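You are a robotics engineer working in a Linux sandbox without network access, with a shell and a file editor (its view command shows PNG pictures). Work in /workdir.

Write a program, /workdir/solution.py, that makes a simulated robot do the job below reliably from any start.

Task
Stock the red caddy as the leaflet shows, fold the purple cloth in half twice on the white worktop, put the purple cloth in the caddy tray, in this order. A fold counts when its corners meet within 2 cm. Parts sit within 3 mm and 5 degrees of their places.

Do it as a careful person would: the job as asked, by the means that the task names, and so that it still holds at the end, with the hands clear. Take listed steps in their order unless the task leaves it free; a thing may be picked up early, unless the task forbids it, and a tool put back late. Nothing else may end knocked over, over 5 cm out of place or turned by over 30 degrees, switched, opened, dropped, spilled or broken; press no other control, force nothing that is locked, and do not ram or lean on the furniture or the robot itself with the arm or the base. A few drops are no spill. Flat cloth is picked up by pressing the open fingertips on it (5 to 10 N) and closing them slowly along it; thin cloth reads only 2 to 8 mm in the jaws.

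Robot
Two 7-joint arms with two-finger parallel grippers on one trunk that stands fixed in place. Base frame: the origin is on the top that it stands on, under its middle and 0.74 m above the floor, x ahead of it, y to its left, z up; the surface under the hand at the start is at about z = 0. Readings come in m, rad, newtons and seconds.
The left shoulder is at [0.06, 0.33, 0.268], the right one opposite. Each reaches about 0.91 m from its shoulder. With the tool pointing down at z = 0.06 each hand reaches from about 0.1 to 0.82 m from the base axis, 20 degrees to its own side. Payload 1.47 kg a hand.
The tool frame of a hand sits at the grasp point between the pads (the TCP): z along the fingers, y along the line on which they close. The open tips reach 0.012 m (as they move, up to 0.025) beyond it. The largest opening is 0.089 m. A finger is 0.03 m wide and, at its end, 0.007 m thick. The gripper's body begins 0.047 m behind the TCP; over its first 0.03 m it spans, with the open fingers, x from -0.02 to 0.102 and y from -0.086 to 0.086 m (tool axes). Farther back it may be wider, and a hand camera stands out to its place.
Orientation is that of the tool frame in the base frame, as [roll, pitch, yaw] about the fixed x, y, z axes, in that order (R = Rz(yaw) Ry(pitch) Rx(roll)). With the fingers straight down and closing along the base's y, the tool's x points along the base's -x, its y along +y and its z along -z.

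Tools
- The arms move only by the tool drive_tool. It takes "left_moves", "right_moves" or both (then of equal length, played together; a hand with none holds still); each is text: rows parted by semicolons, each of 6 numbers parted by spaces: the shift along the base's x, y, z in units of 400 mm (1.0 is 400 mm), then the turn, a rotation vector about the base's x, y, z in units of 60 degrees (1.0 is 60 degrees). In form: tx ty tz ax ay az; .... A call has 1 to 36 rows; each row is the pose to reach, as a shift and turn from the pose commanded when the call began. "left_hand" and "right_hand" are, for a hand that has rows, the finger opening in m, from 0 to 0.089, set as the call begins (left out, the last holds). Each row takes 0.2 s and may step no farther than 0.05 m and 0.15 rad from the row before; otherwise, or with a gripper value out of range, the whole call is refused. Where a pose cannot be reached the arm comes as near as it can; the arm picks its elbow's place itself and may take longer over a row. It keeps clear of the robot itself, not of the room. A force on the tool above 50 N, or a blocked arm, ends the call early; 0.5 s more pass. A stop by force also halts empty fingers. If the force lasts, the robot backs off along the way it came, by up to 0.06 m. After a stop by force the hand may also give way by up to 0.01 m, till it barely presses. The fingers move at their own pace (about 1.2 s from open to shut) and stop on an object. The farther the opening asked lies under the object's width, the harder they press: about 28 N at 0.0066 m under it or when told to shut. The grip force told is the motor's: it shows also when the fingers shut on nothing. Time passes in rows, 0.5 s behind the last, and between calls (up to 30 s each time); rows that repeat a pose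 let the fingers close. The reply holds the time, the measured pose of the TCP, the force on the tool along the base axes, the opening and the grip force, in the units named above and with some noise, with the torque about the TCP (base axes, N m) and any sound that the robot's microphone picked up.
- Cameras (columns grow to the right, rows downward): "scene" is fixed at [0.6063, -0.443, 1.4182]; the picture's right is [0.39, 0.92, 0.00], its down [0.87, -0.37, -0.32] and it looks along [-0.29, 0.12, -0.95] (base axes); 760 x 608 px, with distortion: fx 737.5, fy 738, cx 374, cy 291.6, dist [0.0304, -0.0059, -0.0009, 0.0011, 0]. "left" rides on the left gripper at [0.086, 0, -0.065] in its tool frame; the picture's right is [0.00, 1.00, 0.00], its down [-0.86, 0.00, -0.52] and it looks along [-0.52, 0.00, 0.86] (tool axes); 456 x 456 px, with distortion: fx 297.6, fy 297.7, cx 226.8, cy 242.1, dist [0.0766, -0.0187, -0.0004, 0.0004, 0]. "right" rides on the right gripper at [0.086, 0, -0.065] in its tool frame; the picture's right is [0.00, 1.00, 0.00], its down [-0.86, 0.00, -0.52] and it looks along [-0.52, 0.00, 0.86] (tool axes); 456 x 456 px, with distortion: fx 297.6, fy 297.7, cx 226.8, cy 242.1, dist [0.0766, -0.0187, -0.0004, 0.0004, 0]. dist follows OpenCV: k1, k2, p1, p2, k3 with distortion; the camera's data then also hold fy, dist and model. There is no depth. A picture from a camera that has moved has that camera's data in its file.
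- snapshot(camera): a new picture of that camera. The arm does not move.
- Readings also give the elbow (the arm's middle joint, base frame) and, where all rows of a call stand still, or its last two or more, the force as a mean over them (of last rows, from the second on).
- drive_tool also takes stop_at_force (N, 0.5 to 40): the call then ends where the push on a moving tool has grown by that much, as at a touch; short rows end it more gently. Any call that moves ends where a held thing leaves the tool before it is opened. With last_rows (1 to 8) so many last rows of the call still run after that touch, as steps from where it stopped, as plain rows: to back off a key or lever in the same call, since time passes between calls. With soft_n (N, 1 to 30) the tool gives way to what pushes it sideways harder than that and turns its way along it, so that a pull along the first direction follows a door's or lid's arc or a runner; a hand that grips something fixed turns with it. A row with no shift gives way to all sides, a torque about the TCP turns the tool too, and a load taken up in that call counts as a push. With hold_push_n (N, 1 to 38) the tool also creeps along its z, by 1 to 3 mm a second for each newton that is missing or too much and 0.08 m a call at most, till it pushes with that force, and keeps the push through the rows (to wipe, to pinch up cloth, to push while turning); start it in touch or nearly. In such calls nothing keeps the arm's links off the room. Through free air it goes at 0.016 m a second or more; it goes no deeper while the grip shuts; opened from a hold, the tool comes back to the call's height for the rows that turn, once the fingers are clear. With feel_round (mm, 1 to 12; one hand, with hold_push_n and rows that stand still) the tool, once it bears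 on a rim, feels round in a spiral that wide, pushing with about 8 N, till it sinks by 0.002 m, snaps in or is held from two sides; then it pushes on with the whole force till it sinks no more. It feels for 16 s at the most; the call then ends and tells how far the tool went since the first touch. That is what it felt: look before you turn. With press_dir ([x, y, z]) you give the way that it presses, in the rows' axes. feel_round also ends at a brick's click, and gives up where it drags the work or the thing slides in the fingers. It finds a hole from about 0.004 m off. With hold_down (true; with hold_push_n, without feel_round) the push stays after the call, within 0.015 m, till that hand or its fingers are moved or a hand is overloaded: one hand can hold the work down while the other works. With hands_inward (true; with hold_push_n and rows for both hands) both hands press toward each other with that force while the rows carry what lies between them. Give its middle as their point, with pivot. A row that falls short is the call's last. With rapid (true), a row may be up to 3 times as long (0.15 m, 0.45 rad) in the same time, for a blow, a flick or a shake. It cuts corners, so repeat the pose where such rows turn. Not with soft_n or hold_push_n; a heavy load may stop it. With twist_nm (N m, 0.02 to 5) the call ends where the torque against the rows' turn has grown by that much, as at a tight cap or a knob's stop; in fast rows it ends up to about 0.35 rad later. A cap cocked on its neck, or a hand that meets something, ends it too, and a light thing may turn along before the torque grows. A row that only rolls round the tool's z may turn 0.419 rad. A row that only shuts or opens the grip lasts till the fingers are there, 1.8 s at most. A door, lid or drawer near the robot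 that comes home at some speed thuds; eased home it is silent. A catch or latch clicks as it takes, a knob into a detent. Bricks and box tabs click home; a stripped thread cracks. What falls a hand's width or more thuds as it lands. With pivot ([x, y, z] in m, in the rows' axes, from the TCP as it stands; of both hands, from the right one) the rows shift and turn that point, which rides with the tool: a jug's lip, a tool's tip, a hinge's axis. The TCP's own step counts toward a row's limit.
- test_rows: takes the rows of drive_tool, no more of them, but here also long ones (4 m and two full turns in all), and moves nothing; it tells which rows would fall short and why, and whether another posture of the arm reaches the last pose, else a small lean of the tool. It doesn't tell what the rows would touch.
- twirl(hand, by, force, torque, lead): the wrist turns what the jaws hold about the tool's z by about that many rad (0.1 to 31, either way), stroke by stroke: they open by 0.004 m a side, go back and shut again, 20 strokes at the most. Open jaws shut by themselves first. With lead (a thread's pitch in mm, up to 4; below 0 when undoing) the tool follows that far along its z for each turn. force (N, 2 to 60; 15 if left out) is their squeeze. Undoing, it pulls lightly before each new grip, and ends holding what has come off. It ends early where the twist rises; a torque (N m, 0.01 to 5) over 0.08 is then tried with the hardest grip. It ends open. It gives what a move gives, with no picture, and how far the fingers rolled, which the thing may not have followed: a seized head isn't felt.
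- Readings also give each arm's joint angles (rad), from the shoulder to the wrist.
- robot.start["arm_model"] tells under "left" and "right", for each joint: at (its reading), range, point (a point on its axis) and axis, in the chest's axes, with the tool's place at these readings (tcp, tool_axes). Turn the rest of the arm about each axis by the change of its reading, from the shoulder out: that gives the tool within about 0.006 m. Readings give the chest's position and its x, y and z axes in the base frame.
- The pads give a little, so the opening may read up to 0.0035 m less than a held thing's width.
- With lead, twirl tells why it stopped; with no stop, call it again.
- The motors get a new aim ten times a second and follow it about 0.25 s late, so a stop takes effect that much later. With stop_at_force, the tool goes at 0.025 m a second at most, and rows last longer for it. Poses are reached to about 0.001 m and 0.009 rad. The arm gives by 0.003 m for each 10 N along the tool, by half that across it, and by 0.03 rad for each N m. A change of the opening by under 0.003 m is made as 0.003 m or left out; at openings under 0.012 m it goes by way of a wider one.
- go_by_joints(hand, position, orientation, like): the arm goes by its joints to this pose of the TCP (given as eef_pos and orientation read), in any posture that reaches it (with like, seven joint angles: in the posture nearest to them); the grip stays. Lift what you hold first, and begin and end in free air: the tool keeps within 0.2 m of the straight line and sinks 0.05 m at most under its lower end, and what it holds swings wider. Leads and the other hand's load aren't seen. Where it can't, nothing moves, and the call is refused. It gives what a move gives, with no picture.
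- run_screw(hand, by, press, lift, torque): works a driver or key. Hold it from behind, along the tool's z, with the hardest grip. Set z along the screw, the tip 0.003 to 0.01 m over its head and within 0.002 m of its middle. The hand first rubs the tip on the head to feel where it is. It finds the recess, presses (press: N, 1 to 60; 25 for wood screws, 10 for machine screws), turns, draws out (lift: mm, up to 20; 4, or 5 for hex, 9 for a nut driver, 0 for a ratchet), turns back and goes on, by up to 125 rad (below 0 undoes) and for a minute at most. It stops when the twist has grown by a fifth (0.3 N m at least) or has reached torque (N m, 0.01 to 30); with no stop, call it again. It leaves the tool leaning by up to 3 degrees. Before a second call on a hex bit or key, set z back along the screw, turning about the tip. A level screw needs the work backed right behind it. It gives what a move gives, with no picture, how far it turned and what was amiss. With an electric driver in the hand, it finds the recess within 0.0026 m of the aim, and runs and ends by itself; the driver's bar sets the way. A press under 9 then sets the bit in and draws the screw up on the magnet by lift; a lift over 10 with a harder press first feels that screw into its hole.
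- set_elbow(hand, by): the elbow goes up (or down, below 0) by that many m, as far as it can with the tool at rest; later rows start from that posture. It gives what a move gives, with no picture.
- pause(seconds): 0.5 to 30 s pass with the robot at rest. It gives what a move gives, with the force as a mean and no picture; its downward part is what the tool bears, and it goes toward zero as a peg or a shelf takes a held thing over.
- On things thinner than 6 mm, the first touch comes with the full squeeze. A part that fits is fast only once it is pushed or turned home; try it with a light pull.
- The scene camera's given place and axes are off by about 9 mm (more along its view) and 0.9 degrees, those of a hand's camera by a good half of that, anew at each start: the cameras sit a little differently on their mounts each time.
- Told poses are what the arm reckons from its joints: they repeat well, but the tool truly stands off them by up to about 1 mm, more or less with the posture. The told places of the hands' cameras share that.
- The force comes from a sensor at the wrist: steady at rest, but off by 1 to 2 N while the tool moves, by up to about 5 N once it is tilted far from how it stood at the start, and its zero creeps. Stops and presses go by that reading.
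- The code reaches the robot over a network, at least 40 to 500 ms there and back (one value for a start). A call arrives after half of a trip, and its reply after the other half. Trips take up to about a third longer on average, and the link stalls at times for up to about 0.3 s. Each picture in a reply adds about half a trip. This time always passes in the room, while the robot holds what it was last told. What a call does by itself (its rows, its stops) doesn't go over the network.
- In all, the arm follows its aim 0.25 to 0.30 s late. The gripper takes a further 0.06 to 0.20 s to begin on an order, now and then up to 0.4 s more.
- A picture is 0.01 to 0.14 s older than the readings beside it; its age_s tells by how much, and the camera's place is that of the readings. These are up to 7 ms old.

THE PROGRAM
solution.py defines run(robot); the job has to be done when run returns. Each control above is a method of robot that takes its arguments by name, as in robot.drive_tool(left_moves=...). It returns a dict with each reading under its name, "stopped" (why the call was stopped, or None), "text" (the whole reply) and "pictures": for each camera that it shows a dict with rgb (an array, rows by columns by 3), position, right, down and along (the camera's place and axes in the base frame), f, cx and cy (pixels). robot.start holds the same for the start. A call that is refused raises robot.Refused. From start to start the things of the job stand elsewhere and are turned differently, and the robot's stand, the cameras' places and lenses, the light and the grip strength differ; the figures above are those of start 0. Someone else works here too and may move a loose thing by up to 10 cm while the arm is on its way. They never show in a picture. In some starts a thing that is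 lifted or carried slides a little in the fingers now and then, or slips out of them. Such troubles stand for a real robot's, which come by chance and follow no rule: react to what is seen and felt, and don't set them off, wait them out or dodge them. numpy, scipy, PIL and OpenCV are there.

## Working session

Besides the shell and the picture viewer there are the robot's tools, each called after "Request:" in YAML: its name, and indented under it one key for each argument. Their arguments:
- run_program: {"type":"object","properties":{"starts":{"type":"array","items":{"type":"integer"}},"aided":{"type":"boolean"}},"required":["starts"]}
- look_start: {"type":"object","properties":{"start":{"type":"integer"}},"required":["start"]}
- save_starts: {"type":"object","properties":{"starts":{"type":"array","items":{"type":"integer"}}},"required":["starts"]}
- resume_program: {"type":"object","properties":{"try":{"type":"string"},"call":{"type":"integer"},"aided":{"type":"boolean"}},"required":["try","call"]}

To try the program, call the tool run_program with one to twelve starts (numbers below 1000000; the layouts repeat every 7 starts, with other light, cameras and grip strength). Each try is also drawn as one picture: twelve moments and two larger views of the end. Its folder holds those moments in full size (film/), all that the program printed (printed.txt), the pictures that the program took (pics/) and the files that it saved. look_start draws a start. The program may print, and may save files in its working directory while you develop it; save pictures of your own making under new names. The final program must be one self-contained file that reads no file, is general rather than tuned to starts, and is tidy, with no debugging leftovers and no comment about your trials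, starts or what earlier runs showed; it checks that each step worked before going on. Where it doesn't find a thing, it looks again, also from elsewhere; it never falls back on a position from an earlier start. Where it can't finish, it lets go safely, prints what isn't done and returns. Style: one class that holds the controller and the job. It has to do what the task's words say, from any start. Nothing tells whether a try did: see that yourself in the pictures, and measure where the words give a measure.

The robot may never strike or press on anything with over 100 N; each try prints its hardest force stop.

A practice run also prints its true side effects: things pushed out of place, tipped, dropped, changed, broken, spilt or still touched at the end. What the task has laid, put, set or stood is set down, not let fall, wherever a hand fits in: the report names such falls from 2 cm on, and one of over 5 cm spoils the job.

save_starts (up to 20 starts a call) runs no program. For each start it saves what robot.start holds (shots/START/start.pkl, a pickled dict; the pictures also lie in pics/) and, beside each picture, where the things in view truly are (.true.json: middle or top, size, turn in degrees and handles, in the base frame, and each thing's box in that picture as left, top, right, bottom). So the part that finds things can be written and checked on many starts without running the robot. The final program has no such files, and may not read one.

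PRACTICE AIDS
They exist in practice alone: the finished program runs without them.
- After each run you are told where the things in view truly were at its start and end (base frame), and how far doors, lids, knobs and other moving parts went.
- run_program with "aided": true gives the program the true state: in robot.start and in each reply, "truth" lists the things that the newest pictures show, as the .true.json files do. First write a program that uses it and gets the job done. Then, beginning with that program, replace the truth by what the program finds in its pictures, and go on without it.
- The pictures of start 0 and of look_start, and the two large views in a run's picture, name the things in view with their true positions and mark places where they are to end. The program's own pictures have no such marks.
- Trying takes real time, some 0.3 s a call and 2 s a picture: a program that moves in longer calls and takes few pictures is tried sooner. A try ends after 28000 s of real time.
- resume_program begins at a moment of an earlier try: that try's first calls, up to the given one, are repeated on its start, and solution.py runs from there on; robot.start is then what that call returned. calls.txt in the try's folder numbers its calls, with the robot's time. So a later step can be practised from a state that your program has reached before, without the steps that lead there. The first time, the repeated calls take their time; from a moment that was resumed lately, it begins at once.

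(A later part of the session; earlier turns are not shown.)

Request:
run_program:
  starts: [170,171,172,173,174,175,176,177,178,179,180,181]

```text
start 170: the program ran to its end; ended at 1612 s after 815 calls; force stops 0; side effects: none; picture: runs/103_start170/film.png
truly, at the start (base frame, m): cleaner can middle [0.177, -0.435, 0.067], turned 121.0 degrees; dye can middle [0.081, -0.662, 0.067], turned 121.0 degrees; developer can middle [0.086, -0.477, 0.067], turned 155.0 degrees; pocket lamp middle [0.163, -0.543, 0.052], turned 89.0 degrees; marking crayon middle [0.228, -0.609, 0.043], turned 125.0 degrees; purple cloth middle [0.227, -0.266, 0.019], its own corners [[0.198, -0.319, 0.001], [0.143, -0.22, 0.001], [0.334, -0.243, 0.001], [0.223, -0.389, 0.002]], 28% lying open; white worktop top [0.044, -0.24, 0.0], turned 90.0 degrees; caddy tray top [0.255, 0.095, 0.004], turned 90.0 degrees; clipboard middle [-0.148, -0.73, 0.009], turned 94.0 degrees; red caddy middle [0.217, 0.095, 0.021], turned 90.0 degrees
truly, at the end (base frame, m): cleaner can middle [0.107, -0.002, 0.071], turned 159.0 degrees; dye can middle [0.109, 0.057, 0.071], turned -69.0 degrees; developer can middle [0.108, 0.157, 0.071], turned -54.0 degrees; pocket lamp middle [0.107, 0.108, 0.056], turned -129.0 degrees; marking crayon middle [0.108, 0.204, 0.047], turned 108.0 degrees; purple cloth middle [0.188, -0.275, 0.008], its own corners [[0.13, -0.34, 0.002], [0.366, -0.321, 0.001], [0.135, -0.432, 0.034], [0.181, -0.151, 0.009]], 44% lying open; white worktop top [0.044, -0.24, 0.0], turned 90.0 degrees; caddy tray top [0.255, 0.095, 0.004], turned 90.0 degrees; red caddy middle [0.217, 0.095, 0.021], turned 90.0 degrees; leaflet middle [-0.165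, -0.213, 0.133], turned 87.0 degrees
Trying again: the jaws read 0.0043 and 0.0025 m, not two layers each
Trying again: the jaws read 0.0099 and 0.004 m, not two layers each
Trying again: the jaws read 0.0105 and 0.0037 m, not two layers each
Trying again: the cloth's side could not be pinched
Giving up: the cloth could not be folded and laid in the tray. Not done: fold the cloth twice and put it in the tray.

start 171: the program ran to its end; ended at 554 s after 263 calls; force stops 0; side effects: none; picture: runs/103_start171/film.png
truly, at the start (base frame, m): cleaner can middle [0.204, -0.557, 0.067], turned 148.0 degrees; dye can middle [0.107, -0.674, 0.067], turned 88.0 degrees; developer can middle [0.173, -0.39, 0.067], turned 120.0 degrees; pocket lamp middle [0.205, -0.682, 0.052], turned 96.0 degrees; marking crayon middle [0.367, -0.449, 0.043], turned 64.0 degrees; purple cloth middle [0.227, -0.266, 0.019], its own corners [[0.198, -0.319, 0.001], [0.143, -0.22, 0.001], [0.334, -0.243, 0.001], [0.223, -0.389, 0.002]], 28% lying open; white worktop top [0.044, -0.24, 0.0], turned 90.0 degrees; caddy tray top [0.255, 0.095, 0.004], turned 90.0 degrees; clipboard middle [-0.148, -0.73, 0.009], turned 94.0 degrees
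truly, at the end (base frame, m): cleaner can middle [0.107, -0.003, 0.071], turned -136.0 degrees; dye can middle [0.108, 0.057, 0.071], turned -107.0 degrees; developer can middle [0.107, 0.156, 0.071], turned -139.0 degrees; pocket lamp middle [0.108, 0.108, 0.056], turned -113.0 degrees; marking crayon middle [0.107, 0.204, 0.047], turned 7.0 degrees; purple cloth middle [0.254, 0.115, 0.008], its own corners [[0.323, 0.029, 0.014], [0.317, 0.03, 0.006], [0.319, 0.032, 0.005], [0.332, 0.047, 0.012]], 26% lying open; white worktop top [0.044, -0.24, 0.0], turned 90.0 degrees; caddy tray top [0.255, 0.095, 0.004], turned 90.0 degrees; red caddy middle [0.217, 0.095, 0.021], turned 90.0 degrees
Done: the caddy is stocked, and the folded cloth lies in its tray.

start 172: the program ran to its end; ended at 516 s after 263 calls; force stops 0; side effects: none; picture: runs/103_start172/film.png
truly, at the start (base frame, m): cleaner can middle [0.342, -0.459, 0.067], turned 99.0 degrees; dye can middle [0.081, -0.7, 0.067], turned 114.0 degrees; developer can middle [0.011, -0.541, 0.067], turned 148.0 degrees; pocket lamp middle [0.145, -0.571, 0.052], turned 84.0 degrees; marking crayon middle [0.195, -0.607, 0.043], turned 69.0 degrees; purple cloth middle [0.227, -0.266, 0.019], its own corners [[0.198, -0.319, 0.001], [0.143, -0.22, 0.001], [0.334, -0.243, 0.001], [0.223, -0.389, 0.002]], 28% lying open; white worktop top [0.044, -0.24, 0.0], turned 90.0 degrees; caddy tray top [0.255, 0.095, 0.004], turned 90.0 degrees; red caddy middle [0.217, 0.095, 0.021], turned 90.0 degrees; clipboard middle [-0.148, -0.73, 0.009], turned 94.0 degrees
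truly, at the end (base frame, m): cleaner can middle [0.108, -0.003, 0.071], turned 142.0 degrees; dye can middle [0.108, 0.059, 0.071], turned -76.0 degrees; developer can middle [0.108, 0.156, 0.071], turned -31.0 degrees; pocket lamp middle [0.109, 0.108, 0.056], turned -122.0 degrees; marking crayon middle [0.108, 0.204, 0.047], turned 54.0 degrees; purple cloth middle [0.258, 0.112, 0.007], its own corners [[0.337, 0.034, 0.011], [0.331, 0.035, 0.005], [0.335, 0.042, 0.005], [0.336, 0.037, 0.013]], 26% lying open; white worktop top [0.044, -0.24, 0.0], turned 90.0 degrees; caddy tray top [0.255, 0.095, 0.004], turned 90.0 degrees; red caddy middle [0.217, 0.095, 0.021], turned 90.0 degrees
Done: the caddy is stocked, and the folded cloth lies in its tray.

start 173: the program ran to its end; ended at 572 s after 258 calls; force stops 0; side effects: none; picture: runs/103_start173/film.png
truly, at the start (base frame, m): cleaner can middle [0.207, -0.451, 0.067], turned 92.0 degrees; dye can middle [0.094, -0.624, 0.067], turned 150.0 degrees; developer can middle [0.216, -0.559, 0.067], turned 143.0 degrees; pocket lamp middle [0.243, -0.643, 0.052], turned 64.0 degrees; marking crayon middle [0.339, -0.518, 0.043], turned 58.0 degrees; purple cloth middle [0.227, -0.266, 0.019], its own corners [[0.198, -0.319, 0.001], [0.143, -0.22, 0.001], [0.334, -0.242, 0.001], [0.223, -0.389, 0.002]], 28% lying open; caddy tray top [0.254, 0.095, 0.004], turned 90.0 degrees; clipboard middle [-0.148, -0.73, 0.009], turned 94.0 degrees; red caddy middle [0.217, 0.095, 0.021], turned 90.0 degrees
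truly, at the end (base frame, m): cleaner can middle [0.107, -0.004, 0.071], turned 144.0 degrees; dye can middle [0.107, 0.057, 0.071], turned -42.0 degrees; developer can middle [0.107, 0.156, 0.071], turned -78.0 degrees; pocket lamp middle [0.107, 0.108, 0.056], turned -152.0 degrees; marking crayon middle [0.107, 0.204, 0.047], turned 14.0 degrees; purple cloth middle [0.253, 0.106, 0.008], its own corners [[0.318, 0.015, 0.013], [0.311, 0.018, 0.005], [0.319, 0.025, 0.007], [0.332, 0.041, 0.011]], 27% lying open; white worktop top [0.044, -0.24, 0.0], turned 90.0 degrees; caddy tray top [0.254, 0.095, 0.004], turned 90.0 degrees; red caddy middle [0.217, 0.095, 0.021], turned 90.0 degrees
Done: the caddy is stocked, and the folded cloth lies in its tray.

start 174: the program ran to its end; ended at 497 s after 255 calls; force stops 0; side effects: none; picture: runs/103_start174/film.png
truly, at the start (base frame, m): cleaner can middle [0.228, -0.463, 0.067], turned 131.0 degrees; dye can middle [0.075, -0.676, 0.067], turned 136.0 degrees; developer can middle [0.033, -0.518, 0.067], turned 167.0 degrees; pocket lamp middle [0.115, -0.518, 0.052], turned 96.0 degrees; marking crayon middle [0.355, -0.521, 0.043], turned 116.0 degrees; purple cloth middle [0.227, -0.266, 0.019], its own corners [[0.198, -0.319, 0.001], [0.143, -0.22, 0.001], [0.334, -0.243, 0.001], [0.223, -0.389, 0.002]], 28% lying open; caddy tray top [0.255, 0.095, 0.004], turned 90.0 degrees; clipboard middle [-0.148, -0.73, 0.009], turned 94.0 degrees; red caddy middle [0.217, 0.095, 0.021], turned 90.0 degrees
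truly, at the end (base frame, m): cleaner can middle [0.107, -0.003, 0.071], turned -173.0 degrees; dye can middle [0.108, 0.057, 0.071], turned -53.0 degrees; developer can middle [0.108, 0.156, 0.071], turned -23.0 degrees; pocket lamp middle [0.108, 0.108, 0.056], turned -107.0 degrees; marking crayon middle [0.109, 0.204, 0.047], turned 68.0 degrees; purple cloth middle [0.26, 0.114, 0.008], its own corners [[0.337, 0.035, 0.015], [0.332, 0.037, 0.006], [0.337, 0.04, 0.005], [0.341, 0.056, 0.013]], 26% lying open; white worktop top [0.044, -0.24, 0.0], turned 90.0 degrees; caddy tray top [0.255, 0.095, 0.004], turned 90.0 degrees; red caddy middle [0.217, 0.095, 0.021], turned 90.0 degrees
Done: the caddy is stocked, and the folded cloth lies in its tray.

start 175: the program ran to its end; ended at 530 s after 256 calls; force stops 0; side effects: none; picture: runs/103_start175/film.png
truly, at the start (base frame, m): cleaner can middle [0.195, -0.527, 0.067], turned 83.0 degrees; dye can middle [0.066, -0.681, 0.067], turned 103.0 degrees; developer can middle [0.158, -0.412, 0.067], turned 142.0 degrees; pocket lamp middle [0.324, -0.622, 0.052], turned 75.0 degrees; marking crayon middle [0.267, -0.491, 0.043], turned 96.0 degrees; purple cloth middle [0.227, -0.266, 0.019], its own corners [[0.198, -0.319, 0.001], [0.143, -0.22, 0.001], [0.334, -0.243, 0.001], [0.223, -0.389, 0.002]], 28% lying open; caddy tray top [0.255, 0.095, 0.004], turned 90.0 degrees; red caddy middle [0.217, 0.095, 0.021], turned 90.0 degrees; clipboard middle [-0.148, -0.73, 0.009], turned 94.0 degrees
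truly, at the end (base frame, m): cleaner can middle [0.107, -0.003, 0.071], turned 156.0 degrees; dye can middle [0.108, 0.059, 0.071], turned -84.0 degrees; developer can middle [0.107, 0.156, 0.071], turned -114.0 degrees; pocket lamp middle [0.108, 0.108, 0.056], turned -153.0 degrees; marking crayon middle [0.108, 0.204, 0.047], turned 55.0 degrees; purple cloth middle [0.257, 0.111, 0.007], its own corners [[0.335, 0.034, 0.012], [0.33, 0.037, 0.005], [0.334, 0.041, 0.005], [0.334, 0.037, 0.013]], 26% lying open; white worktop top [0.044, -0.24, 0.0], turned 90.0 degrees; caddy tray top [0.255, 0.095, 0.004], turned 90.0 degrees; red caddy middle [0.217, 0.095, 0.021], turned 90.0 degrees
Done: the caddy is stocked, and the folded cloth lies in its tray.

start 176: the program ran to its end; ended at 529 s after 270 calls; force stops 0; side effects: none; picture: runs/103_start176/film.png
truly, at the start (base frame, m): cleaner can middle [0.162, -0.429, 0.067], turned 122.0 degrees; dye can middle [0.072, -0.643, 0.067], turned 143.0 degrees; developer can middle [-0.009, -0.491, 0.067], turned 146.0 degrees; pocket lamp middle [0.207, -0.605, 0.052], turned 119.0 degrees; marking crayon middle [0.259, -0.405, 0.043], turned 79.0 degrees; purple cloth middle [0.227, -0.266, 0.019], its own corners [[0.198, -0.319, 0.001], [0.143, -0.22, 0.001], [0.334, -0.243, 0.001], [0.223, -0.389, 0.002]], 28% lying open; white worktop top [0.044, -0.24, 0.0], turned 90.0 degrees; caddy tray top [0.255, 0.095, 0.004], turned 90.0 degrees; clipboard middle [-0.148, -0.73, 0.009], turned 94.0 degrees; red caddy middle [0.217, 0.095, 0.021], turned 90.0 degrees
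truly, at the end (base frame, m): cleaner can middle [0.109, -0.003, 0.071], turned 178.0 degrees; dye can middle [0.108, 0.058, 0.071], turned -46.0 degrees; developer can middle [0.108, 0.157, 0.071], turned -65.0 degrees; pocket lamp middle [0.108, 0.108, 0.056], turned -95.0 degrees; marking crayon middle [0.108, 0.205, 0.047], turned 24.0 degrees; purple cloth middle [0.258, 0.102, 0.007], its own corners [[0.335, 0.025, 0.011], [0.332, 0.028, 0.005], [0.337, 0.034, 0.005], [0.334, 0.028, 0.013]], 26% lying open; white worktop top [0.044, -0.24, 0.0], turned 90.0 degrees; caddy tray top [0.255, 0.095, 0.004], turned 90.0 degrees; red caddy middle [0.217, 0.095, 0.021], turned 90.0 degrees
Done: the caddy is stocked, and the folded cloth lies in its tray.

start 177: the program ran to its end; ended at 538 s after 259 calls; force stops 0; side effects: none; picture: runs/103_start177/film.png
truly, at the start (base frame, m): cleaner can middle [0.177, -0.435, 0.067], turned 121.0 degrees; dye can middle [0.081, -0.662, 0.067], turned 121.0 degrees; developer can middle [0.086, -0.477, 0.067], turned 155.0 degrees; pocket lamp middle [0.163, -0.543, 0.052], turned 89.0 degrees; marking crayon middle [0.228, -0.609, 0.043], turned 125.0 degrees; purple cloth middle [0.227, -0.266, 0.019], its own corners [[0.198, -0.319, 0.001], [0.143, -0.22, 0.001], [0.334, -0.243, 0.001], [0.223, -0.389, 0.002]], 28% lying open; white worktop top [0.044, -0.24, 0.0], turned 90.0 degrees; caddy tray top [0.255, 0.095, 0.004], turned 90.0 degrees; red caddy middle [0.217, 0.095, 0.021], turned 90.0 degrees; clipboard middle [-0.148, -0.73, 0.009], turned 94.0 degrees
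truly, at the end (base frame, m): cleaner can middle [0.107, -0.003, 0.071], turned 170.0 degrees; dye can middle [0.107, 0.058, 0.071], turned -69.0 degrees; developer can middle [0.107, 0.156, 0.071], turned -49.0 degrees; pocket lamp middle [0.107, 0.107, 0.056], turned -123.0 degrees; marking crayon middle [0.108, 0.204, 0.047], turned 109.0 degrees; purple cloth middle [0.258, 0.108, 0.008], its own corners [[0.337, 0.029, 0.009], [0.329, 0.031, 0.005], [0.335, 0.04, 0.005], [0.34, 0.038, 0.011]], 27% lying open; white worktop top [0.044, -0.24, 0.0], turned 90.0 degrees; caddy tray top [0.255, 0.095, 0.004], turned 90.0 degrees; red caddy middle [0.217, 0.095, 0.021], turned 90.0 degrees
Done: the caddy is stocked, and the folded cloth lies in its tray.

start 178: the program ran to its end; ended at 524 s after 263 calls; force stops 0; side effects: none; picture: runs/103_start178/film.png
truly, at the start (base frame, m): cleaner can middle [0.204, -0.557, 0.067], turned 148.0 degrees; dye can middle [0.107, -0.674, 0.067], turned 88.0 degrees; developer can middle [0.173, -0.39, 0.067], turned 120.0 degrees; pocket lamp middle [0.205, -0.682, 0.052], turned 96.0 degrees; marking crayon middle [0.367, -0.449, 0.043], turned 64.0 degrees; purple cloth middle [0.227, -0.266, 0.019], its own corners [[0.198, -0.319, 0.001], [0.143, -0.22, 0.001], [0.334, -0.243, 0.001], [0.223, -0.389, 0.002]], 28% lying open; white worktop top [0.044, -0.24, 0.0], turned 90.0 degrees; caddy tray top [0.255, 0.095, 0.004], turned 90.0 degrees; clipboard middle [-0.148, -0.73, 0.009], turned 94.0 degrees
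truly, at the end (base frame, m): cleaner can middle [0.107, -0.003, 0.071], turned -136.0 degrees; dye can middle [0.107, 0.057, 0.071], turned -106.0 degrees; developer can middle [0.107, 0.156, 0.071], turned -140.0 degrees; pocket lamp middle [0.108, 0.108, 0.056], turned -112.0 degrees; marking crayon middle [0.108, 0.204, 0.047], turned 6.0 degrees; purple cloth middle [0.262, 0.114, 0.007], its own corners [[0.341, 0.036, 0.014], [0.334, 0.038, 0.006], [0.339, 0.042, 0.005], [0.344, 0.055, 0.012]], 26% lying open; white worktop top [0.044, -0.24, 0.0], turned 90.0 degrees; caddy tray top [0.255, 0.095, 0.004], turned 90.0 degrees; red caddy middle [0.217, 0.095, 0.021], turned 90.0 degrees
Done: the caddy is stocked, and the folded cloth lies in its tray.

start 179: the program ran to its end; ended at 637 s after 262 calls; force stops 0; side effects: none; picture: runs/103_start179/film.png
truly, at the start (base frame, m): cleaner can middle [0.342, -0.459, 0.067], turned 99.0 degrees; dye can middle [0.081, -0.7, 0.067], turned 114.0 degrees; developer can middle [0.011, -0.541, 0.067], turned 148.0 degrees; pocket lamp middle [0.145, -0.571, 0.052], turned 84.0 degrees; marking crayon middle [0.195, -0.607, 0.043], turned 69.0 degrees; purple cloth middle [0.227, -0.266, 0.019], its own corners [[0.198, -0.319, 0.001], [0.143, -0.22, 0.001], [0.334, -0.243, 0.001], [0.223, -0.389, 0.002]], 28% lying open; white worktop top [0.044, -0.24, 0.0], turned 90.0 degrees; caddy tray top [0.255, 0.095, 0.004], turned 90.0 degrees; clipboard middle [-0.148, -0.73, 0.009], turned 94.0 degrees; red caddy middle [0.217, 0.095, 0.021], turned 90.0 degrees
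truly, at the end (base frame, m): cleaner can middle [0.109, -0.003, 0.071], turned 142.0 degrees; dye can middle [0.109, 0.058, 0.071], turned -76.0 degrees; developer can middle [0.108, 0.157, 0.071], turned -25.0 degrees; pocket lamp middle [0.108, 0.108, 0.056], turned -122.0 degrees; marking crayon middle [0.109, 0.204, 0.047], turned 54.0 degrees; purple cloth middle [0.257, 0.113, 0.008], its own corners [[0.327, 0.024, 0.013], [0.321, 0.026, 0.005], [0.326, 0.036, 0.005], [0.34, 0.055, 0.01]], 28% lying open; white worktop top [0.044, -0.24, 0.0], turned 90.0 degrees; caddy tray top [0.255, 0.095, 0.004], turned 90.0 degrees; red caddy middle [0.217, 0.095, 0.021], turned 90.0 degrees
Done: the caddy is stocked, and the folded cloth lies in its tray.

start 180: the program ran to its end; ended at 543 s after 257 calls; force stops 0; side effects: none; picture: runs/103_start180/film.png
truly, at the start (base frame, m): cleaner can middle [0.207, -0.451, 0.067], turned 92.0 degrees; dye can middle [0.094, -0.624, 0.067], turned 150.0 degrees; developer can middle [0.216, -0.559, 0.067], turned 143.0 degrees; pocket lamp middle [0.243, -0.643, 0.052], turned 64.0 degrees; marking crayon middle [0.339, -0.518, 0.043], turned 58.0 degrees; purple cloth middle [0.227, -0.266, 0.019], its own corners [[0.198, -0.319, 0.001], [0.143, -0.22, 0.001], [0.334, -0.242, 0.001], [0.223, -0.389, 0.002]], 28% lying open; white worktop top [0.044, -0.24, 0.0], turned 90.0 degrees; caddy tray top [0.254, 0.095, 0.004], turned 90.0 degrees; clipboard middle [-0.148, -0.73, 0.009], turned 94.0 degrees; red caddy middle [0.217, 0.095, 0.021], turned 90.0 degrees
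truly, at the end (base frame, m): cleaner can middle [0.108, -0.003, 0.071], turned 144.0 degrees; dye can middle [0.108, 0.057, 0.071], turned -43.0 degrees; developer can middle [0.108, 0.156, 0.071], turned -78.0 degrees; pocket lamp middle [0.108, 0.108, 0.056], turned -152.0 degrees; marking crayon middle [0.108, 0.204, 0.047], turned 14.0 degrees; purple cloth middle [0.261, 0.111, 0.007], its own corners [[0.342, 0.036, 0.011], [0.335, 0.037, 0.005], [0.34, 0.045, 0.005], [0.343, 0.041, 0.012]], 26% lying open; white worktop top [0.044, -0.24, 0.0], turned 90.0 degrees; caddy tray top [0.255, 0.095, 0.004], turned 90.0 degrees; red caddy middle [0.217, 0.095, 0.021], turned 90.0 degrees
Done: the caddy is stocked, and the folded cloth lies in its tray.

start 181: the program ran to its end; ended at 815 s after 373 calls; force stops 0; side effects: none; picture: runs/103_start181/film.png
truly, at the start (base frame, m): cleaner can middle [0.228, -0.463, 0.067], turned 131.0 degrees; dye can middle [0.075, -0.676, 0.067], turned 136.0 degrees; developer can middle [0.033, -0.518, 0.067], turned 167.0 degrees; pocket lamp middle [0.115, -0.518, 0.052], turned 96.0 degrees; marking crayon middle [0.355, -0.521, 0.043], turned 116.0 degrees; purple cloth middle [0.227, -0.266, 0.019], its own corners [[0.198, -0.319, 0.001], [0.143, -0.22, 0.001], [0.334, -0.242, 0.001], [0.223, -0.389, 0.002]], 28% lying open; white worktop top [0.044, -0.24, 0.0], turned 90.0 degrees; caddy tray top [0.254, 0.095, 0.004], turned 90.0 degrees; clipboard middle [-0.148, -0.73, 0.009], turned 94.0 degrees; red caddy middle [0.217, 0.095, 0.021], turned 90.0 degrees
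truly, at the end (base frame, m): cleaner can middle [0.109, -0.002, 0.071], turned 124.0 degrees; dye can middle [0.108, 0.058, 0.071], turned -53.0 degrees; developer can middle [0.109, 0.157, 0.071], turned -8.0 degrees; pocket lamp middle [0.109, 0.108, 0.056], turned -107.0 degrees; marking crayon middle [0.109, 0.206, 0.047], turned 68.0 degrees; purple cloth middle [0.251, 0.11, 0.008], its own corners [[0.314, 0.017, 0.012], [0.306, 0.021, 0.005], [0.311, 0.025, 0.005], [0.329, 0.04, 0.01]], 27% lying open; white worktop top [0.044, -0.24, 0.0], turned 90.0 degrees; caddy tray top [0.255, 0.095, 0.004], turned 90.0 degrees; red caddy middle [0.217, 0.095, 0.021], turned 90.0 degrees
Trying again: the cleaner can does not go into its socket
Trying again: the developer can slid in the fingers
Done: the caddy is stocked, and the folded cloth lies in its tray.
```

```bash
cd /workdir && cat dev/lastp.py && python3 dev/lastp.py 103 2 4 0.9 171 172 173 174 175 176 177 178 179 180 181 && cat src/40_cloth.py
```

```text
import sys,glob,cv2,numpy as np
# usage: lastp.py run k(from end, 1=last) cols scale starts...
run,k,cols,sc=sys.argv[1],int(sys.argv[2]),int(sys.argv[3]),float(sys.argv[4]); ims=[]
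for n in sys.argv[5:]:
    f=sorted(glob.glob(f'/workdir/runs/{run}_start{n}/pics/*.png'))[-k]; im=cv2.imread(f)[30:330,60:400]
    im=cv2.resize(im,None,fx=sc,fy=sc,interpolation=cv2.INTER_CUBIC); cv2.putText(im,n,(3,14),0,0.5,(0,0,0),1); ims.append(im)
h,w=ims[0].shape[:2]; o=np.zeros((h*((len(ims)-1)//cols+1),w*cols,3),np.uint8)
for k,i in enumerate(ims): o[k//cols*h:k//cols*h+h,k%cols*w:k%cols*w+w]=i
cv2.imwrite('/workdir/v/a.png',o)

    # ------------------------------------------------------------ holding the cloth

    def fingers_at(self, hand, point, yaw, opening=0.0):
        """The pose with the fingertips at a point: upright, but leaning out where the arm's own column is near."""
        out = at_height(point, 0.0) - self.base(hand)
        lean = np.interp(np.linalg.norm(out) + 0.2 * point[2], (0.12, 0.2, 0.204), (23, 7, 0))
        return tipped(np.array(point, float), tool(yaw, lean, bearing(out)), opening)

    def fingertips(self, hand):
        position, axes = self.pose(hand)
        return position + axes[:, 2] * tip_reach(self.opening(hand))

    def raised(self, hand, by):
        return self.fingertips(hand) + UP * by, yaw_of(self.aim[hand][1])

    def span(self):
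        return np.linalg.norm(self.fingertips("left") - self.fingertips("right"))

    def holds(self, hand):
        return 0.0007 < self.opening(hand) < 0.02

    def wait_aside(self, hand):
        """Takes an empty hand up and out of the other's way."""
        way = 10.0 if hand == "left" else -55.0
        position = self.around(hand, way, 0.42, 0.3)
        if not self.arrived(hand, position):
            self.shift(hand, UP * max(0.16 - self.aim[hand][0][2], 0.0))
            self.swing(hand, position, tool(way))

    def fits(self, hand, position, axes):
        """Whether the arm reaches a pose, with room for the hand and with the wrist free to turn outward."""
        roll = wrap(yaw_of(axes) - bearing(position - self.base(hand))) * (1 if hand == "left" else -1)
        posts = self.obstacles() + TALL
        if hand == "left" and np.linalg.norm((position - self.base("right"))[:2]) < 0.19:
            return False
        if hand == "right" and self.holds("left"):
            other, other_axes = self.pose("left")
            posts += [(*other[:2], 0.075, 1.0), (*(other + 0.09 * other_axes[:, 0])[:2], 0.04, 1.0)]
        return (-85 < roll < 165 and self.posture(hand, position, axes)[1] < 0.004
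                and clearance(hand_points(0.04) @ axes.T + position, posts) > 0.003)

    def hover(self, hand, position, axes, jaws):
        """Brings an empty hand to a pose, from above."""
        start, start_axes = self.aim[hand]
        if np.linalg.norm(position - start) > 0.12 or np.linalg.norm(turn_between(start_axes, axes)) > 0.8:
            self.shift(hand, UP * max(0.13 - start[2], 0.0))
            high = at_height(position, max(position[2], 0.13))
            away = unit(at_height(high - self.pose(OTHER[hand])[0], 0.0))
            asides = (0.0 * UP, 0.05 * away, 0.05 * UP + 0.09 * unit(away + unit(at_height(start - high, 0.0))))
            if not any(self.swing(hand, high + aside, axes) for aside in asides):
                raise Trouble(f"the {hand} hand can't get over the cloth")
        above = at_height(position, max(position[2], self.aim[hand][0][2])), axes
        if self.move(hand, above, above, (position, axes), jaws=jaws, step=0.035, rest=1) \
                or not self.arrived(hand, position, 0.006):
            raise Trouble(f"the {hand} hand can't get down to the cloth")

    def bear_down(self, hand, push=PUSH, rows=3):
        """Lowers the fingertips till they touch and then presses with them."""
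        self.shift(hand, -UP * 0.026, step=0.005, stop_at_force=4)
        self.shift(hand, np.zeros(3), rest=rows, hold_push_n=push)

    def pinch(self, grips, openings=(0.04,)):
        """Presses the open fingertips on the cloth at (point, yaw) and closes them along it, through these openings.

        Returns whether every hand caught it.
        """
        for hand, (point, yaw) in grips.items():
            self.hover(hand, *self.fingers_at(hand, at_height(point, 0.014), yaw, openings[0]), openings[0])
            self.bear_down(hand)
        for width in (*openings[1:], 0.0):
            self.drive({hand: [self.aim[hand]] for hand in grips}, jaws=dict.fromkeys(grips, width),
                       rest=0 if width else 5, hold_push_n=PUSH)
        return all(self.holds(hand) for hand in grips)

    def through(self, hand, places):
        """Tool poses through places (fingertips, yaw), with others between them so that the wrist doesn't wind up."""
        poses = []
        for (start, start_yaw), (end, yaw) in zip([self.raised(hand, 0.0)] + places, places):
            before, after = (bearing(np.subtract(point, self.base(hand))) for point in (start, end))
            turned = wrap(yaw - after) - wrap(start_yaw - before) + wrap(after - before)
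            poses += [self.fingers_at(hand, np.add(start, end) / 2, start_yaw + turned / 2),
                      self.fingers_at(hand, end, yaw)]
        return poses

    def tow(self, poses, step, rest):
        """Takes the hands that hold the cloth through poses, together."""
        if self.drive(poses, step=step, rest=rest) or not all(self.holds(hand) for hand in poses):
            raise Trouble("the cloth slipped out of a hand")
        if not all(self.arrived(hand, way[-1][0], 0.01) for hand, way in poses.items()):
            raise Trouble("the hands could not carry the cloth all the way")

    def carry(self, ways, step=0.02, rest=1):
        """Takes the fingertips that hold the cloth through places (point, yaw)."""
        self.tow({hand: self.through(hand, places) for hand, places in ways.items()}, step, rest)

    def carry_between(self, middles, span, **options):
        """Carries the cloth between both hands, which face outward and keep `span` apart along y."""
        half = heading(90) * span / 2
        self.carry({"left": [(middle + half, 90) for middle in middles],
                    "right": [(middle - half, -90) for middle in middles]}, **options)

    def release(self, hands, opening=0.04):
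        """Opens the fingers and draws them back."""
        self.drive({hand: [self.aim[hand]] for hand in hands}, jaws=dict.fromkeys(hands, opening))
        self.drive({hand: [(self.aim[hand][0] - 0.08 * self.aim[hand][1][:, 2], self.aim[hand][1])] for hand in hands},
                   step=0.02)

    # ------------------------------------------------------------ spreading the cloth

    def view_cloth(self, expected=-0.24):
        """The cloth from above, through the right hand's camera, from as many places along y as it takes."""
        views = []
        others = (-0.44, -0.65) if self.holds("left") else (-0.44, -0.24, -0.05, 0.1, -0.65)
        for y in (expected, *(y for y in others if y != expected)):
            self.shift("right", UP * max(0.13 - self.aim["right"][0][2], 0.0), jaws=JAWS_OPEN)
            if self.swing("right", np.array([0.3, y, 0.27]), tool(0, -8)):
                views.append(self.look("right"))
                plan = cloth_plan(views)
                if plan is not None and np.mean(plan.hidden) < 0.03:
                    return plan
        return cloth_plan(views) if views else None

    def way_in(self, hand, point, yaw):
        """A yaw near this one, or else its opposite, that lets the hand pinch upright at a point; or None."""
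        ways = yaw + np.array([0, -10, 10, -20, 20, 180]) if point[0] < WORKTOP[1][0] - 0.02 else ()
        return next((way for way in ways if self.fits(hand, *tipped(point, tool(way)))), None)

    def best_tip(self, plan, hand, toward, weight=2.0):
        """Of the tips that a hand gets at, one that is like a corner and far toward a bearing; or None."""
        def cost(tip):
            unlike = np.interp(tip.shares[1], (0.1, 0.21, 0.29, 0.5), (0.2, 0, 0, 0.8))
            tried = sum(0.3 * nearness(np.linalg.norm(tip.at - at), 0.03) for at in self.tried)
            return unlike + tried - weight * tip.at @ heading(toward)

        for tip in sorted(tips_of(plan) if plan else [], key=cost):
            if (hand == "right" or tip.at[1] < -0.075) \
                    and self.way_in(hand, tip.at - 0.03 * tip.out, bearing(tip.out)) is not None:
                return tip
        return None

    def take_tip(self, hand, seen):
        """Looks at a tip from straight above and pinches it."""
        if seen is None:
            raise Trouble(f"the {hand} hand gets at no tip of the cloth")
        self.tried.append(seen.at)
        for side in bearing(seen.out) + np.array([0, 45, -45, 90, -90, 135, -135, 180]):
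            over = at_height(seen.at + 0.015 * heading(side), 0.16) - tool(side) @ CAMERA_AT, tool(side)
            if self.fits(hand, *over):
                self.hover(hand, *over, 0.06)
                break
        plan = cloth_plan([self.look(hand)])
        tips = [tip for tip in (tips_of(plan) if plan else []) if np.linalg.norm(tip.at - seen.at) < 0.035]
        if not tips:
            raise Trouble("the cloth is not where it was")
        tip = min(tips, key=lambda tip: tip.shares.sum() + 3 * np.linalg.norm(tip.at - seen.at))
        for depth in (0.009, 0.014, 0.02):
            point, yaw, opening = bite_of(plan, tip, depth)
            way = self.way_in(hand, point, yaw)
            if way is not None:
                if self.pinch({hand: (point, way)}, [opening]):
                    return
                self.release([hand], opening)
        raise Trouble("the cloth could not be pinched")

    def take_flank(self, plan):
        """Pinches the cloth with the right hand a little short of the end opposite the left hand, and to one side."""
        held = at_height(self.fingertips("left"), 0.0)
        end = plan.outline[np.linalg.norm(plan.outline - held, axis=1).argmax()]
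        flanks = plan.outline[np.abs(np.linalg.norm(plan.outline - end, axis=1) - 0.075) < 0.001]
        for at in sorted(flanks, key=lambda at: -abs(np.cross(at - held, unit(end - held))[2])):
            out = outward(plan, at)
            way = self.way_in("right", at - 0.012 * out, bearing(out))
            if way is not None and self.pinch({"right": (at - 0.012 * out, way)}):
                return
        raise Trouble("the cloth's side could not be pinched")

    def lay_alone(self, hand):
        """Lets the cloth hang from one hand and lays it along the worktop, so that its lowest corner trails."""
        point, yaw = self.raised(hand, max(0.2 - self.fingertips(hand)[2], 0.0))
        middle = np.array([0.3, -0.2, max(point[2], 0.25)])
        self.tow({hand: [tipped(point, self.aim[hand][1]), self.fingers_at(hand, middle, yaw)]}, 0.03, 0)
        roll = np.clip(wrap(yaw - bearing(middle - self.base(hand))), -60, 60)
        way = [(np.array([0.325, y, z]), bearing((0.325, y, 0.0) - self.base(hand)) + roll) for y, z in TRAIL[hand]]
        self.carry({hand: way[:1]}, 0.03, rest=6)
        self.carry({hand: way[1:]}, 0.02)
        self.release([hand])

    def stretch(self):
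        """Lifts the cloth in both hands and draws them apart till it is taut; returns their distance."""
        def tension():
            return (self.state["right_ft_force"][1] - self.state["left_ft_force"][1]) / 2

        span = np.clip(0.255, self.span() - 0.05, self.span() - 0.005)
        self.carry({hand: [self.raised(hand, 0.05)] for hand in HANDS}, rest=0)
        self.carry_between([(0.3, -0.1 - span / 2, 0.34)], span, step=0.025, rest=5)
        slack = tension()
        while span < 0.425 and tension() < slack + 0.7:
            span += 0.006
            self.carry_between([(0.3, -0.1 - span / 2, 0.34)], span, rest=2)
        return span - 0.008

    def lay_out(self, span):
        """Lays the cloth down toward the worktop's edge and a little over it, if it proves to hang by a whole side."""
        y = -0.083 - span / 2
        way = [(x, y, z) for x, z in LAY]
        self.carry_between([(0.3, y, 0.33), way[0]], span, step=0.03, rest=6)
        self.carry_between(way[1:4], span, step=0.018)
        laid = plan_grid((LAY[2][0] - 0.055, y - 0.13), (LAY[2][0] - 0.01, y + 0.12), 0.005, 0.002)
        if purple_share([self.look(hand) for hand in HANDS], laid) < 0.95:
            self.carry_between([(0.3, y, 0.34)], span, step=0.025)
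            return False
        self.carry_between(way[4:], span, rest=2)
        self.release(HANDS)
        return True

    def draw_over_edge(self, span, y, *ends):
        """Lowers the hanging cloth before the worktop and draws it back over the edge, which smooths it."""
        high = (0.435, max(y, -0.135 - span / 2), self.fingertips("left")[2])
        self.carry_between([high, (0.435, y, 0.097)], span, rest=2)
        self.carry_between([(x, y, z) for x, z in ((0.39, 0.057), (0.33, 0.022), *ends)], span, step=0.012, rest=2)

    def take_second(self):
        """Pinches the cloth beside the left hand with the right one; returns whether it got a corner within a side."""
        plan = self.view_cloth()
        if plan is None:
            raise Trouble("the cloth was not found")
        tip = self.best_tip(plan, "right", -20)
        if tip is not None and tip.shares[1] < CORNER and np.linalg.norm((tip.at - self.fingertips("left"))[:2]) < 0.33:
            self.take_tip("right", tip)
            return True
        self.take_flank(plan)
        return False

    def spread(self, plan, stage):
        """Takes the cloth a step nearer to lying flat; returns the stage that it should have reached by that.

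        A heap that shows no corner is trailed out long. Held at one end and off its diagonal, the cloth lies down
        with a neighbouring corner standing out alone. Held by neighbouring corners, it lies down flat.
        """
        tip = self.best_tip(plan, "left", 60)
        corner = tip is not None and tip.shares[1] < CORNER and stage in ("found", "laid", "rough", "drawn")
        if not corner and (tip is None or tip.at[1] - plan.outline[:, 1].min() < 0.27 or stage == "strip"):
            self.take_tip("right", self.best_tip(plan, "right", 90, 8.0))
            self.lay_alone("right")
            return "heap"
        self.wait_aside("right")
        self.take_tip("left", tip)
        self.carry({"left": [self.raised("left", 0.03), ((0.35, -0.12, 0.05), 10)]}, 0.015)
        pair, span = self.take_second(), self.stretch()
        if stage == "found" and pair and 0.25 < span < 0.305 and self.lay_out(span):
            return "laid"
        if not pair or span > 0.305:
            self.draw_over_edge(span, -0.135 - span / 2, (0.17, 0.005))
            self.release(["right"])
            self.take_tip("right", self.best_tip(self.view_cloth(), "right", 20, 6.0))
            span = self.stretch()
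        self.draw_over_edge(span, -0.15 - max(span, 0.28) / 2, *DRAW_ON)
        self.release(HANDS)
        return "drawn" if 0.255 < span < 0.305 else "rough"

    # ------------------------------------------------------------ folding the cloth

    def flatten(self, corners):
        """Presses the curl out of the spread cloth's two near corners."""
        for hand, corner, inward, yaw in (("right", corners[0], 45, 0), ("left", corners[1], -45, 45)):
            self.hover(hand, *self.fingers_at(hand, at_height(corner + 0.016 * heading(inward), 0.014), yaw), 0.0)
            self.bear_down(hand, 8, 10)
            self.release([hand], 0.0)
            self.wait_aside(hand)

    def lift_ridge(self):
        """Lifts the cloth in both hands till its halves hang together; returns the hands' distance."""
        self.carry({hand: [self.raised(hand, 0.169 - self.fingertips(hand)[2])] for hand in HANDS}, 0.018, rest=2)
        return self.span()

    def fold_first(self, hem, beyond, extra):
        """Lifts the spread cloth by its middle and draws it back onto the worktop over the edge.

        The middle is measured from a hem's left and right corner toward places beyond them on the cloth's sides.
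        """
        half = np.linalg.norm(hem[0] - hem[1]) / 2 + extra
        grips = grips_across(*(hem + half * unit(beyond - hem)))
        if not all(self.pinch({hand: grips[hand]}) for hand in ("right", "left")):
            self.release(HANDS)
            raise Trouble("the cloth's edge could not be pinched")
        self.draw_over_edge(self.lift_ridge(), -0.235, (0.25, 0.005))
        self.release(HANDS)

    def pinch_strip(self, corners, aside):
        """Pinches the strip at both ends of its middle line; returns whether both hands have both layers.

        The hands close at once and slowly, so that the layers rise into one ridge. They never lie quite even at
        the open edges, so the left hand goes down a little `aside`, toward the lower layer's middle.
        """
        grips = grips_across(corners[2:].mean(0), corners[:2].mean(0))
        point, yaw = grips["left"]
        self.wait_aside("right")
        self.pinch(dict(grips, left=(point + aside * heading(yaw + 90), yaw)), SLOWLY)
        self.drive({hand: [self.fingers_at(hand, at_height(at, 0.014), way)] for hand, (at, way) in grips.items()},
                   step=0.006, rest=2)
        if all(TWO_LAYERS[0] < self.opening(hand) < TWO_LAYERS[1] for hand in HANDS):
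            return True
        print(f"Trying again: the jaws read {self.opening('left')} and {self.opening('right')} m, not two layers each")
        for hand in HANDS:
            self.bear_down(hand)
        self.release(HANDS, SLOWLY[0])
        return False

    def fold_second(self):
        """Lifts the pinched strip and lays it down toward the caddy.

        The left hand, which has the open edges, leans and runs ahead, so that it draws their corners even.
        """
        span = self.lift_ridge()
        poses = {hand: [] for hand in HANDS}
        for x, y, z, lean, ahead in LANDING:
            point = np.array([x, y, z])
            poses["left"].append(tipped(point, tool(0, lean, 90)))
            poses["right"].append(self.fingers_at("right", point - span * heading(ahead), 180))
        self.tow({hand: way[:1] for hand, way in poses.items()}, 0.02, 4)
        self.tow({hand: way[1:] for hand, way in poses.items()}, 0.012, 2)
        self.release(HANDS, 0.022)

    def stow(self, corners):
        """Draws the folded cloth by its crease over the caddy's wall into the tray."""
        way = unit(corners[1] + corners[2] - corners[0] - corners[3])
        point = corners[1:3].mean(0) - 0.005 * way
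        if not self.pinch({"right": (point, bearing(way) - 90)}):
            raise Trouble("the folded cloth could not be pinched")
        self.carry({"right": [(on_caddy(self.caddy, *place), self.caddy[2] + yaw) for place, yaw in (
            ((0.165, -0.17, 0.087), 10), ((0.145, -0.11, 0.092), 10), ((0.145, -0.04, 0.057), 0),
            ((0.148, 0.03, 0.027), 0), ((0.148, 0.085, 0.011), 0))]}, step=0.012, rest=2)
        self.release(["right"], 0.035)

    def in_tray(self, corners):
        across_row, along_row, _ = np.transpose((corners - at_height(self.caddy, 0.0)) @ tool(self.caddy[2]))
        return np.all((across_row > TRAY[0]) & (across_row < TRAY[1]) & (np.abs(along_row) < TRAY[3]))

    def put_down(self):
        """After a mishap: lays what a hand still holds of the cloth on the worktop."""
        self.drive({hand: [self.aim[hand]] for hand in HANDS}, rest=3)
        holder = next((hand for hand in ("right", "left") if self.holds(hand)), None)
        for hand in HANDS:
            if hand != holder:
                self.release([hand], 0.06)
                self.wait_aside(hand)
        if holder is not None:
            try:
                self.lay_alone(holder)
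            except Trouble as trouble:
                print(f"Setting the cloth down where it is: {trouble}")
                self.shift(holder, UP * (0.03 - self.fingertips(holder)[2]), step=0.005, stop_at_force=3)
                self.release([holder])

    def next_step(self, plan, stage):
        """Takes the step that the cloth's shape calls for; returns the stage that it should have reached by that."""
        if stage in ("square", "stowed"):
            corners = oblong(plan, (0.135, 0.19), (0.135, 0.19), 0.028)
            if corners is not None and self.in_tray(corners):
                return "done"
            if corners is not None:
                self.stow(corners)
                return "stowed"
        elif stage == "strip":
            corners = oblong(plan, (0.14, 0.178), (0.295, 0.335), 0.016)
            if corners is not None:
                if not self.pinch_strip(corners, next(self.asides)):
                    return "strip"
                self.fold_second()
                return "square"
        elif stage == "drawn":
            corners = oblong(far_part(plan), (0.165, 0.2), (0.288, 0.325), 0.012)
            if corners is not None and 0.35 < plan.outline[:, 0].max() < WORKTOP[1][0] - 0.003:
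                corners = at_outline(far_part(plan), corners)
                self.fold_first(corners[[2, 3]], corners[[1, 0]], 0.0)
                return "strip"
        elif stage in ("found", "laid"):
            corners = oblong(plan, (0.19, 0.25), (0.3, 0.325), 0.009)
            if corners is not None:
                self.flatten(corners)
            elif stage == "laid":
                corners = untucked(plan, oblong(plan, (0.19, 0.25), (0.295, 0.325), 0.025))
            if corners is not None:
                self.fold_first(corners[[1, 0]], corners[[2, 3]], 0.002)
                return "strip"
        return self.spread(plan, stage)

    def fold_and_stow(self):
        """Looks at the cloth before every step, till it lies folded in the tray."""
        stage, failed, self.tried = "found", False, []
        for _ in range(16):
            self.wait_aside("left")
            plan = self.view_cloth({"stowed": 0.1, "drawn": -0.3, "rough": -0.3}.get(stage, -0.24))
            if plan is None:
                raise Trouble("the cloth was not found")
            try:
                stage, failed, self.tried = self.next_step(plan, stage), False, []
            except Trouble as trouble:
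                print(f"Trying again: {trouble}")
                if failed or any(self.holds(hand) for hand in HANDS):
                    stage = "heap"
                failed = True
                self.put_down()
            if stage == "done":
                if oblong(plan, (0.145, 0.177), (0.145, 0.177), 0.016) is None:
                    raise Trouble("the cloth lies in the tray, but its corners don't seem to meet")
                return
        raise Trouble("the cloth could not be folded and laid in the tray")
```

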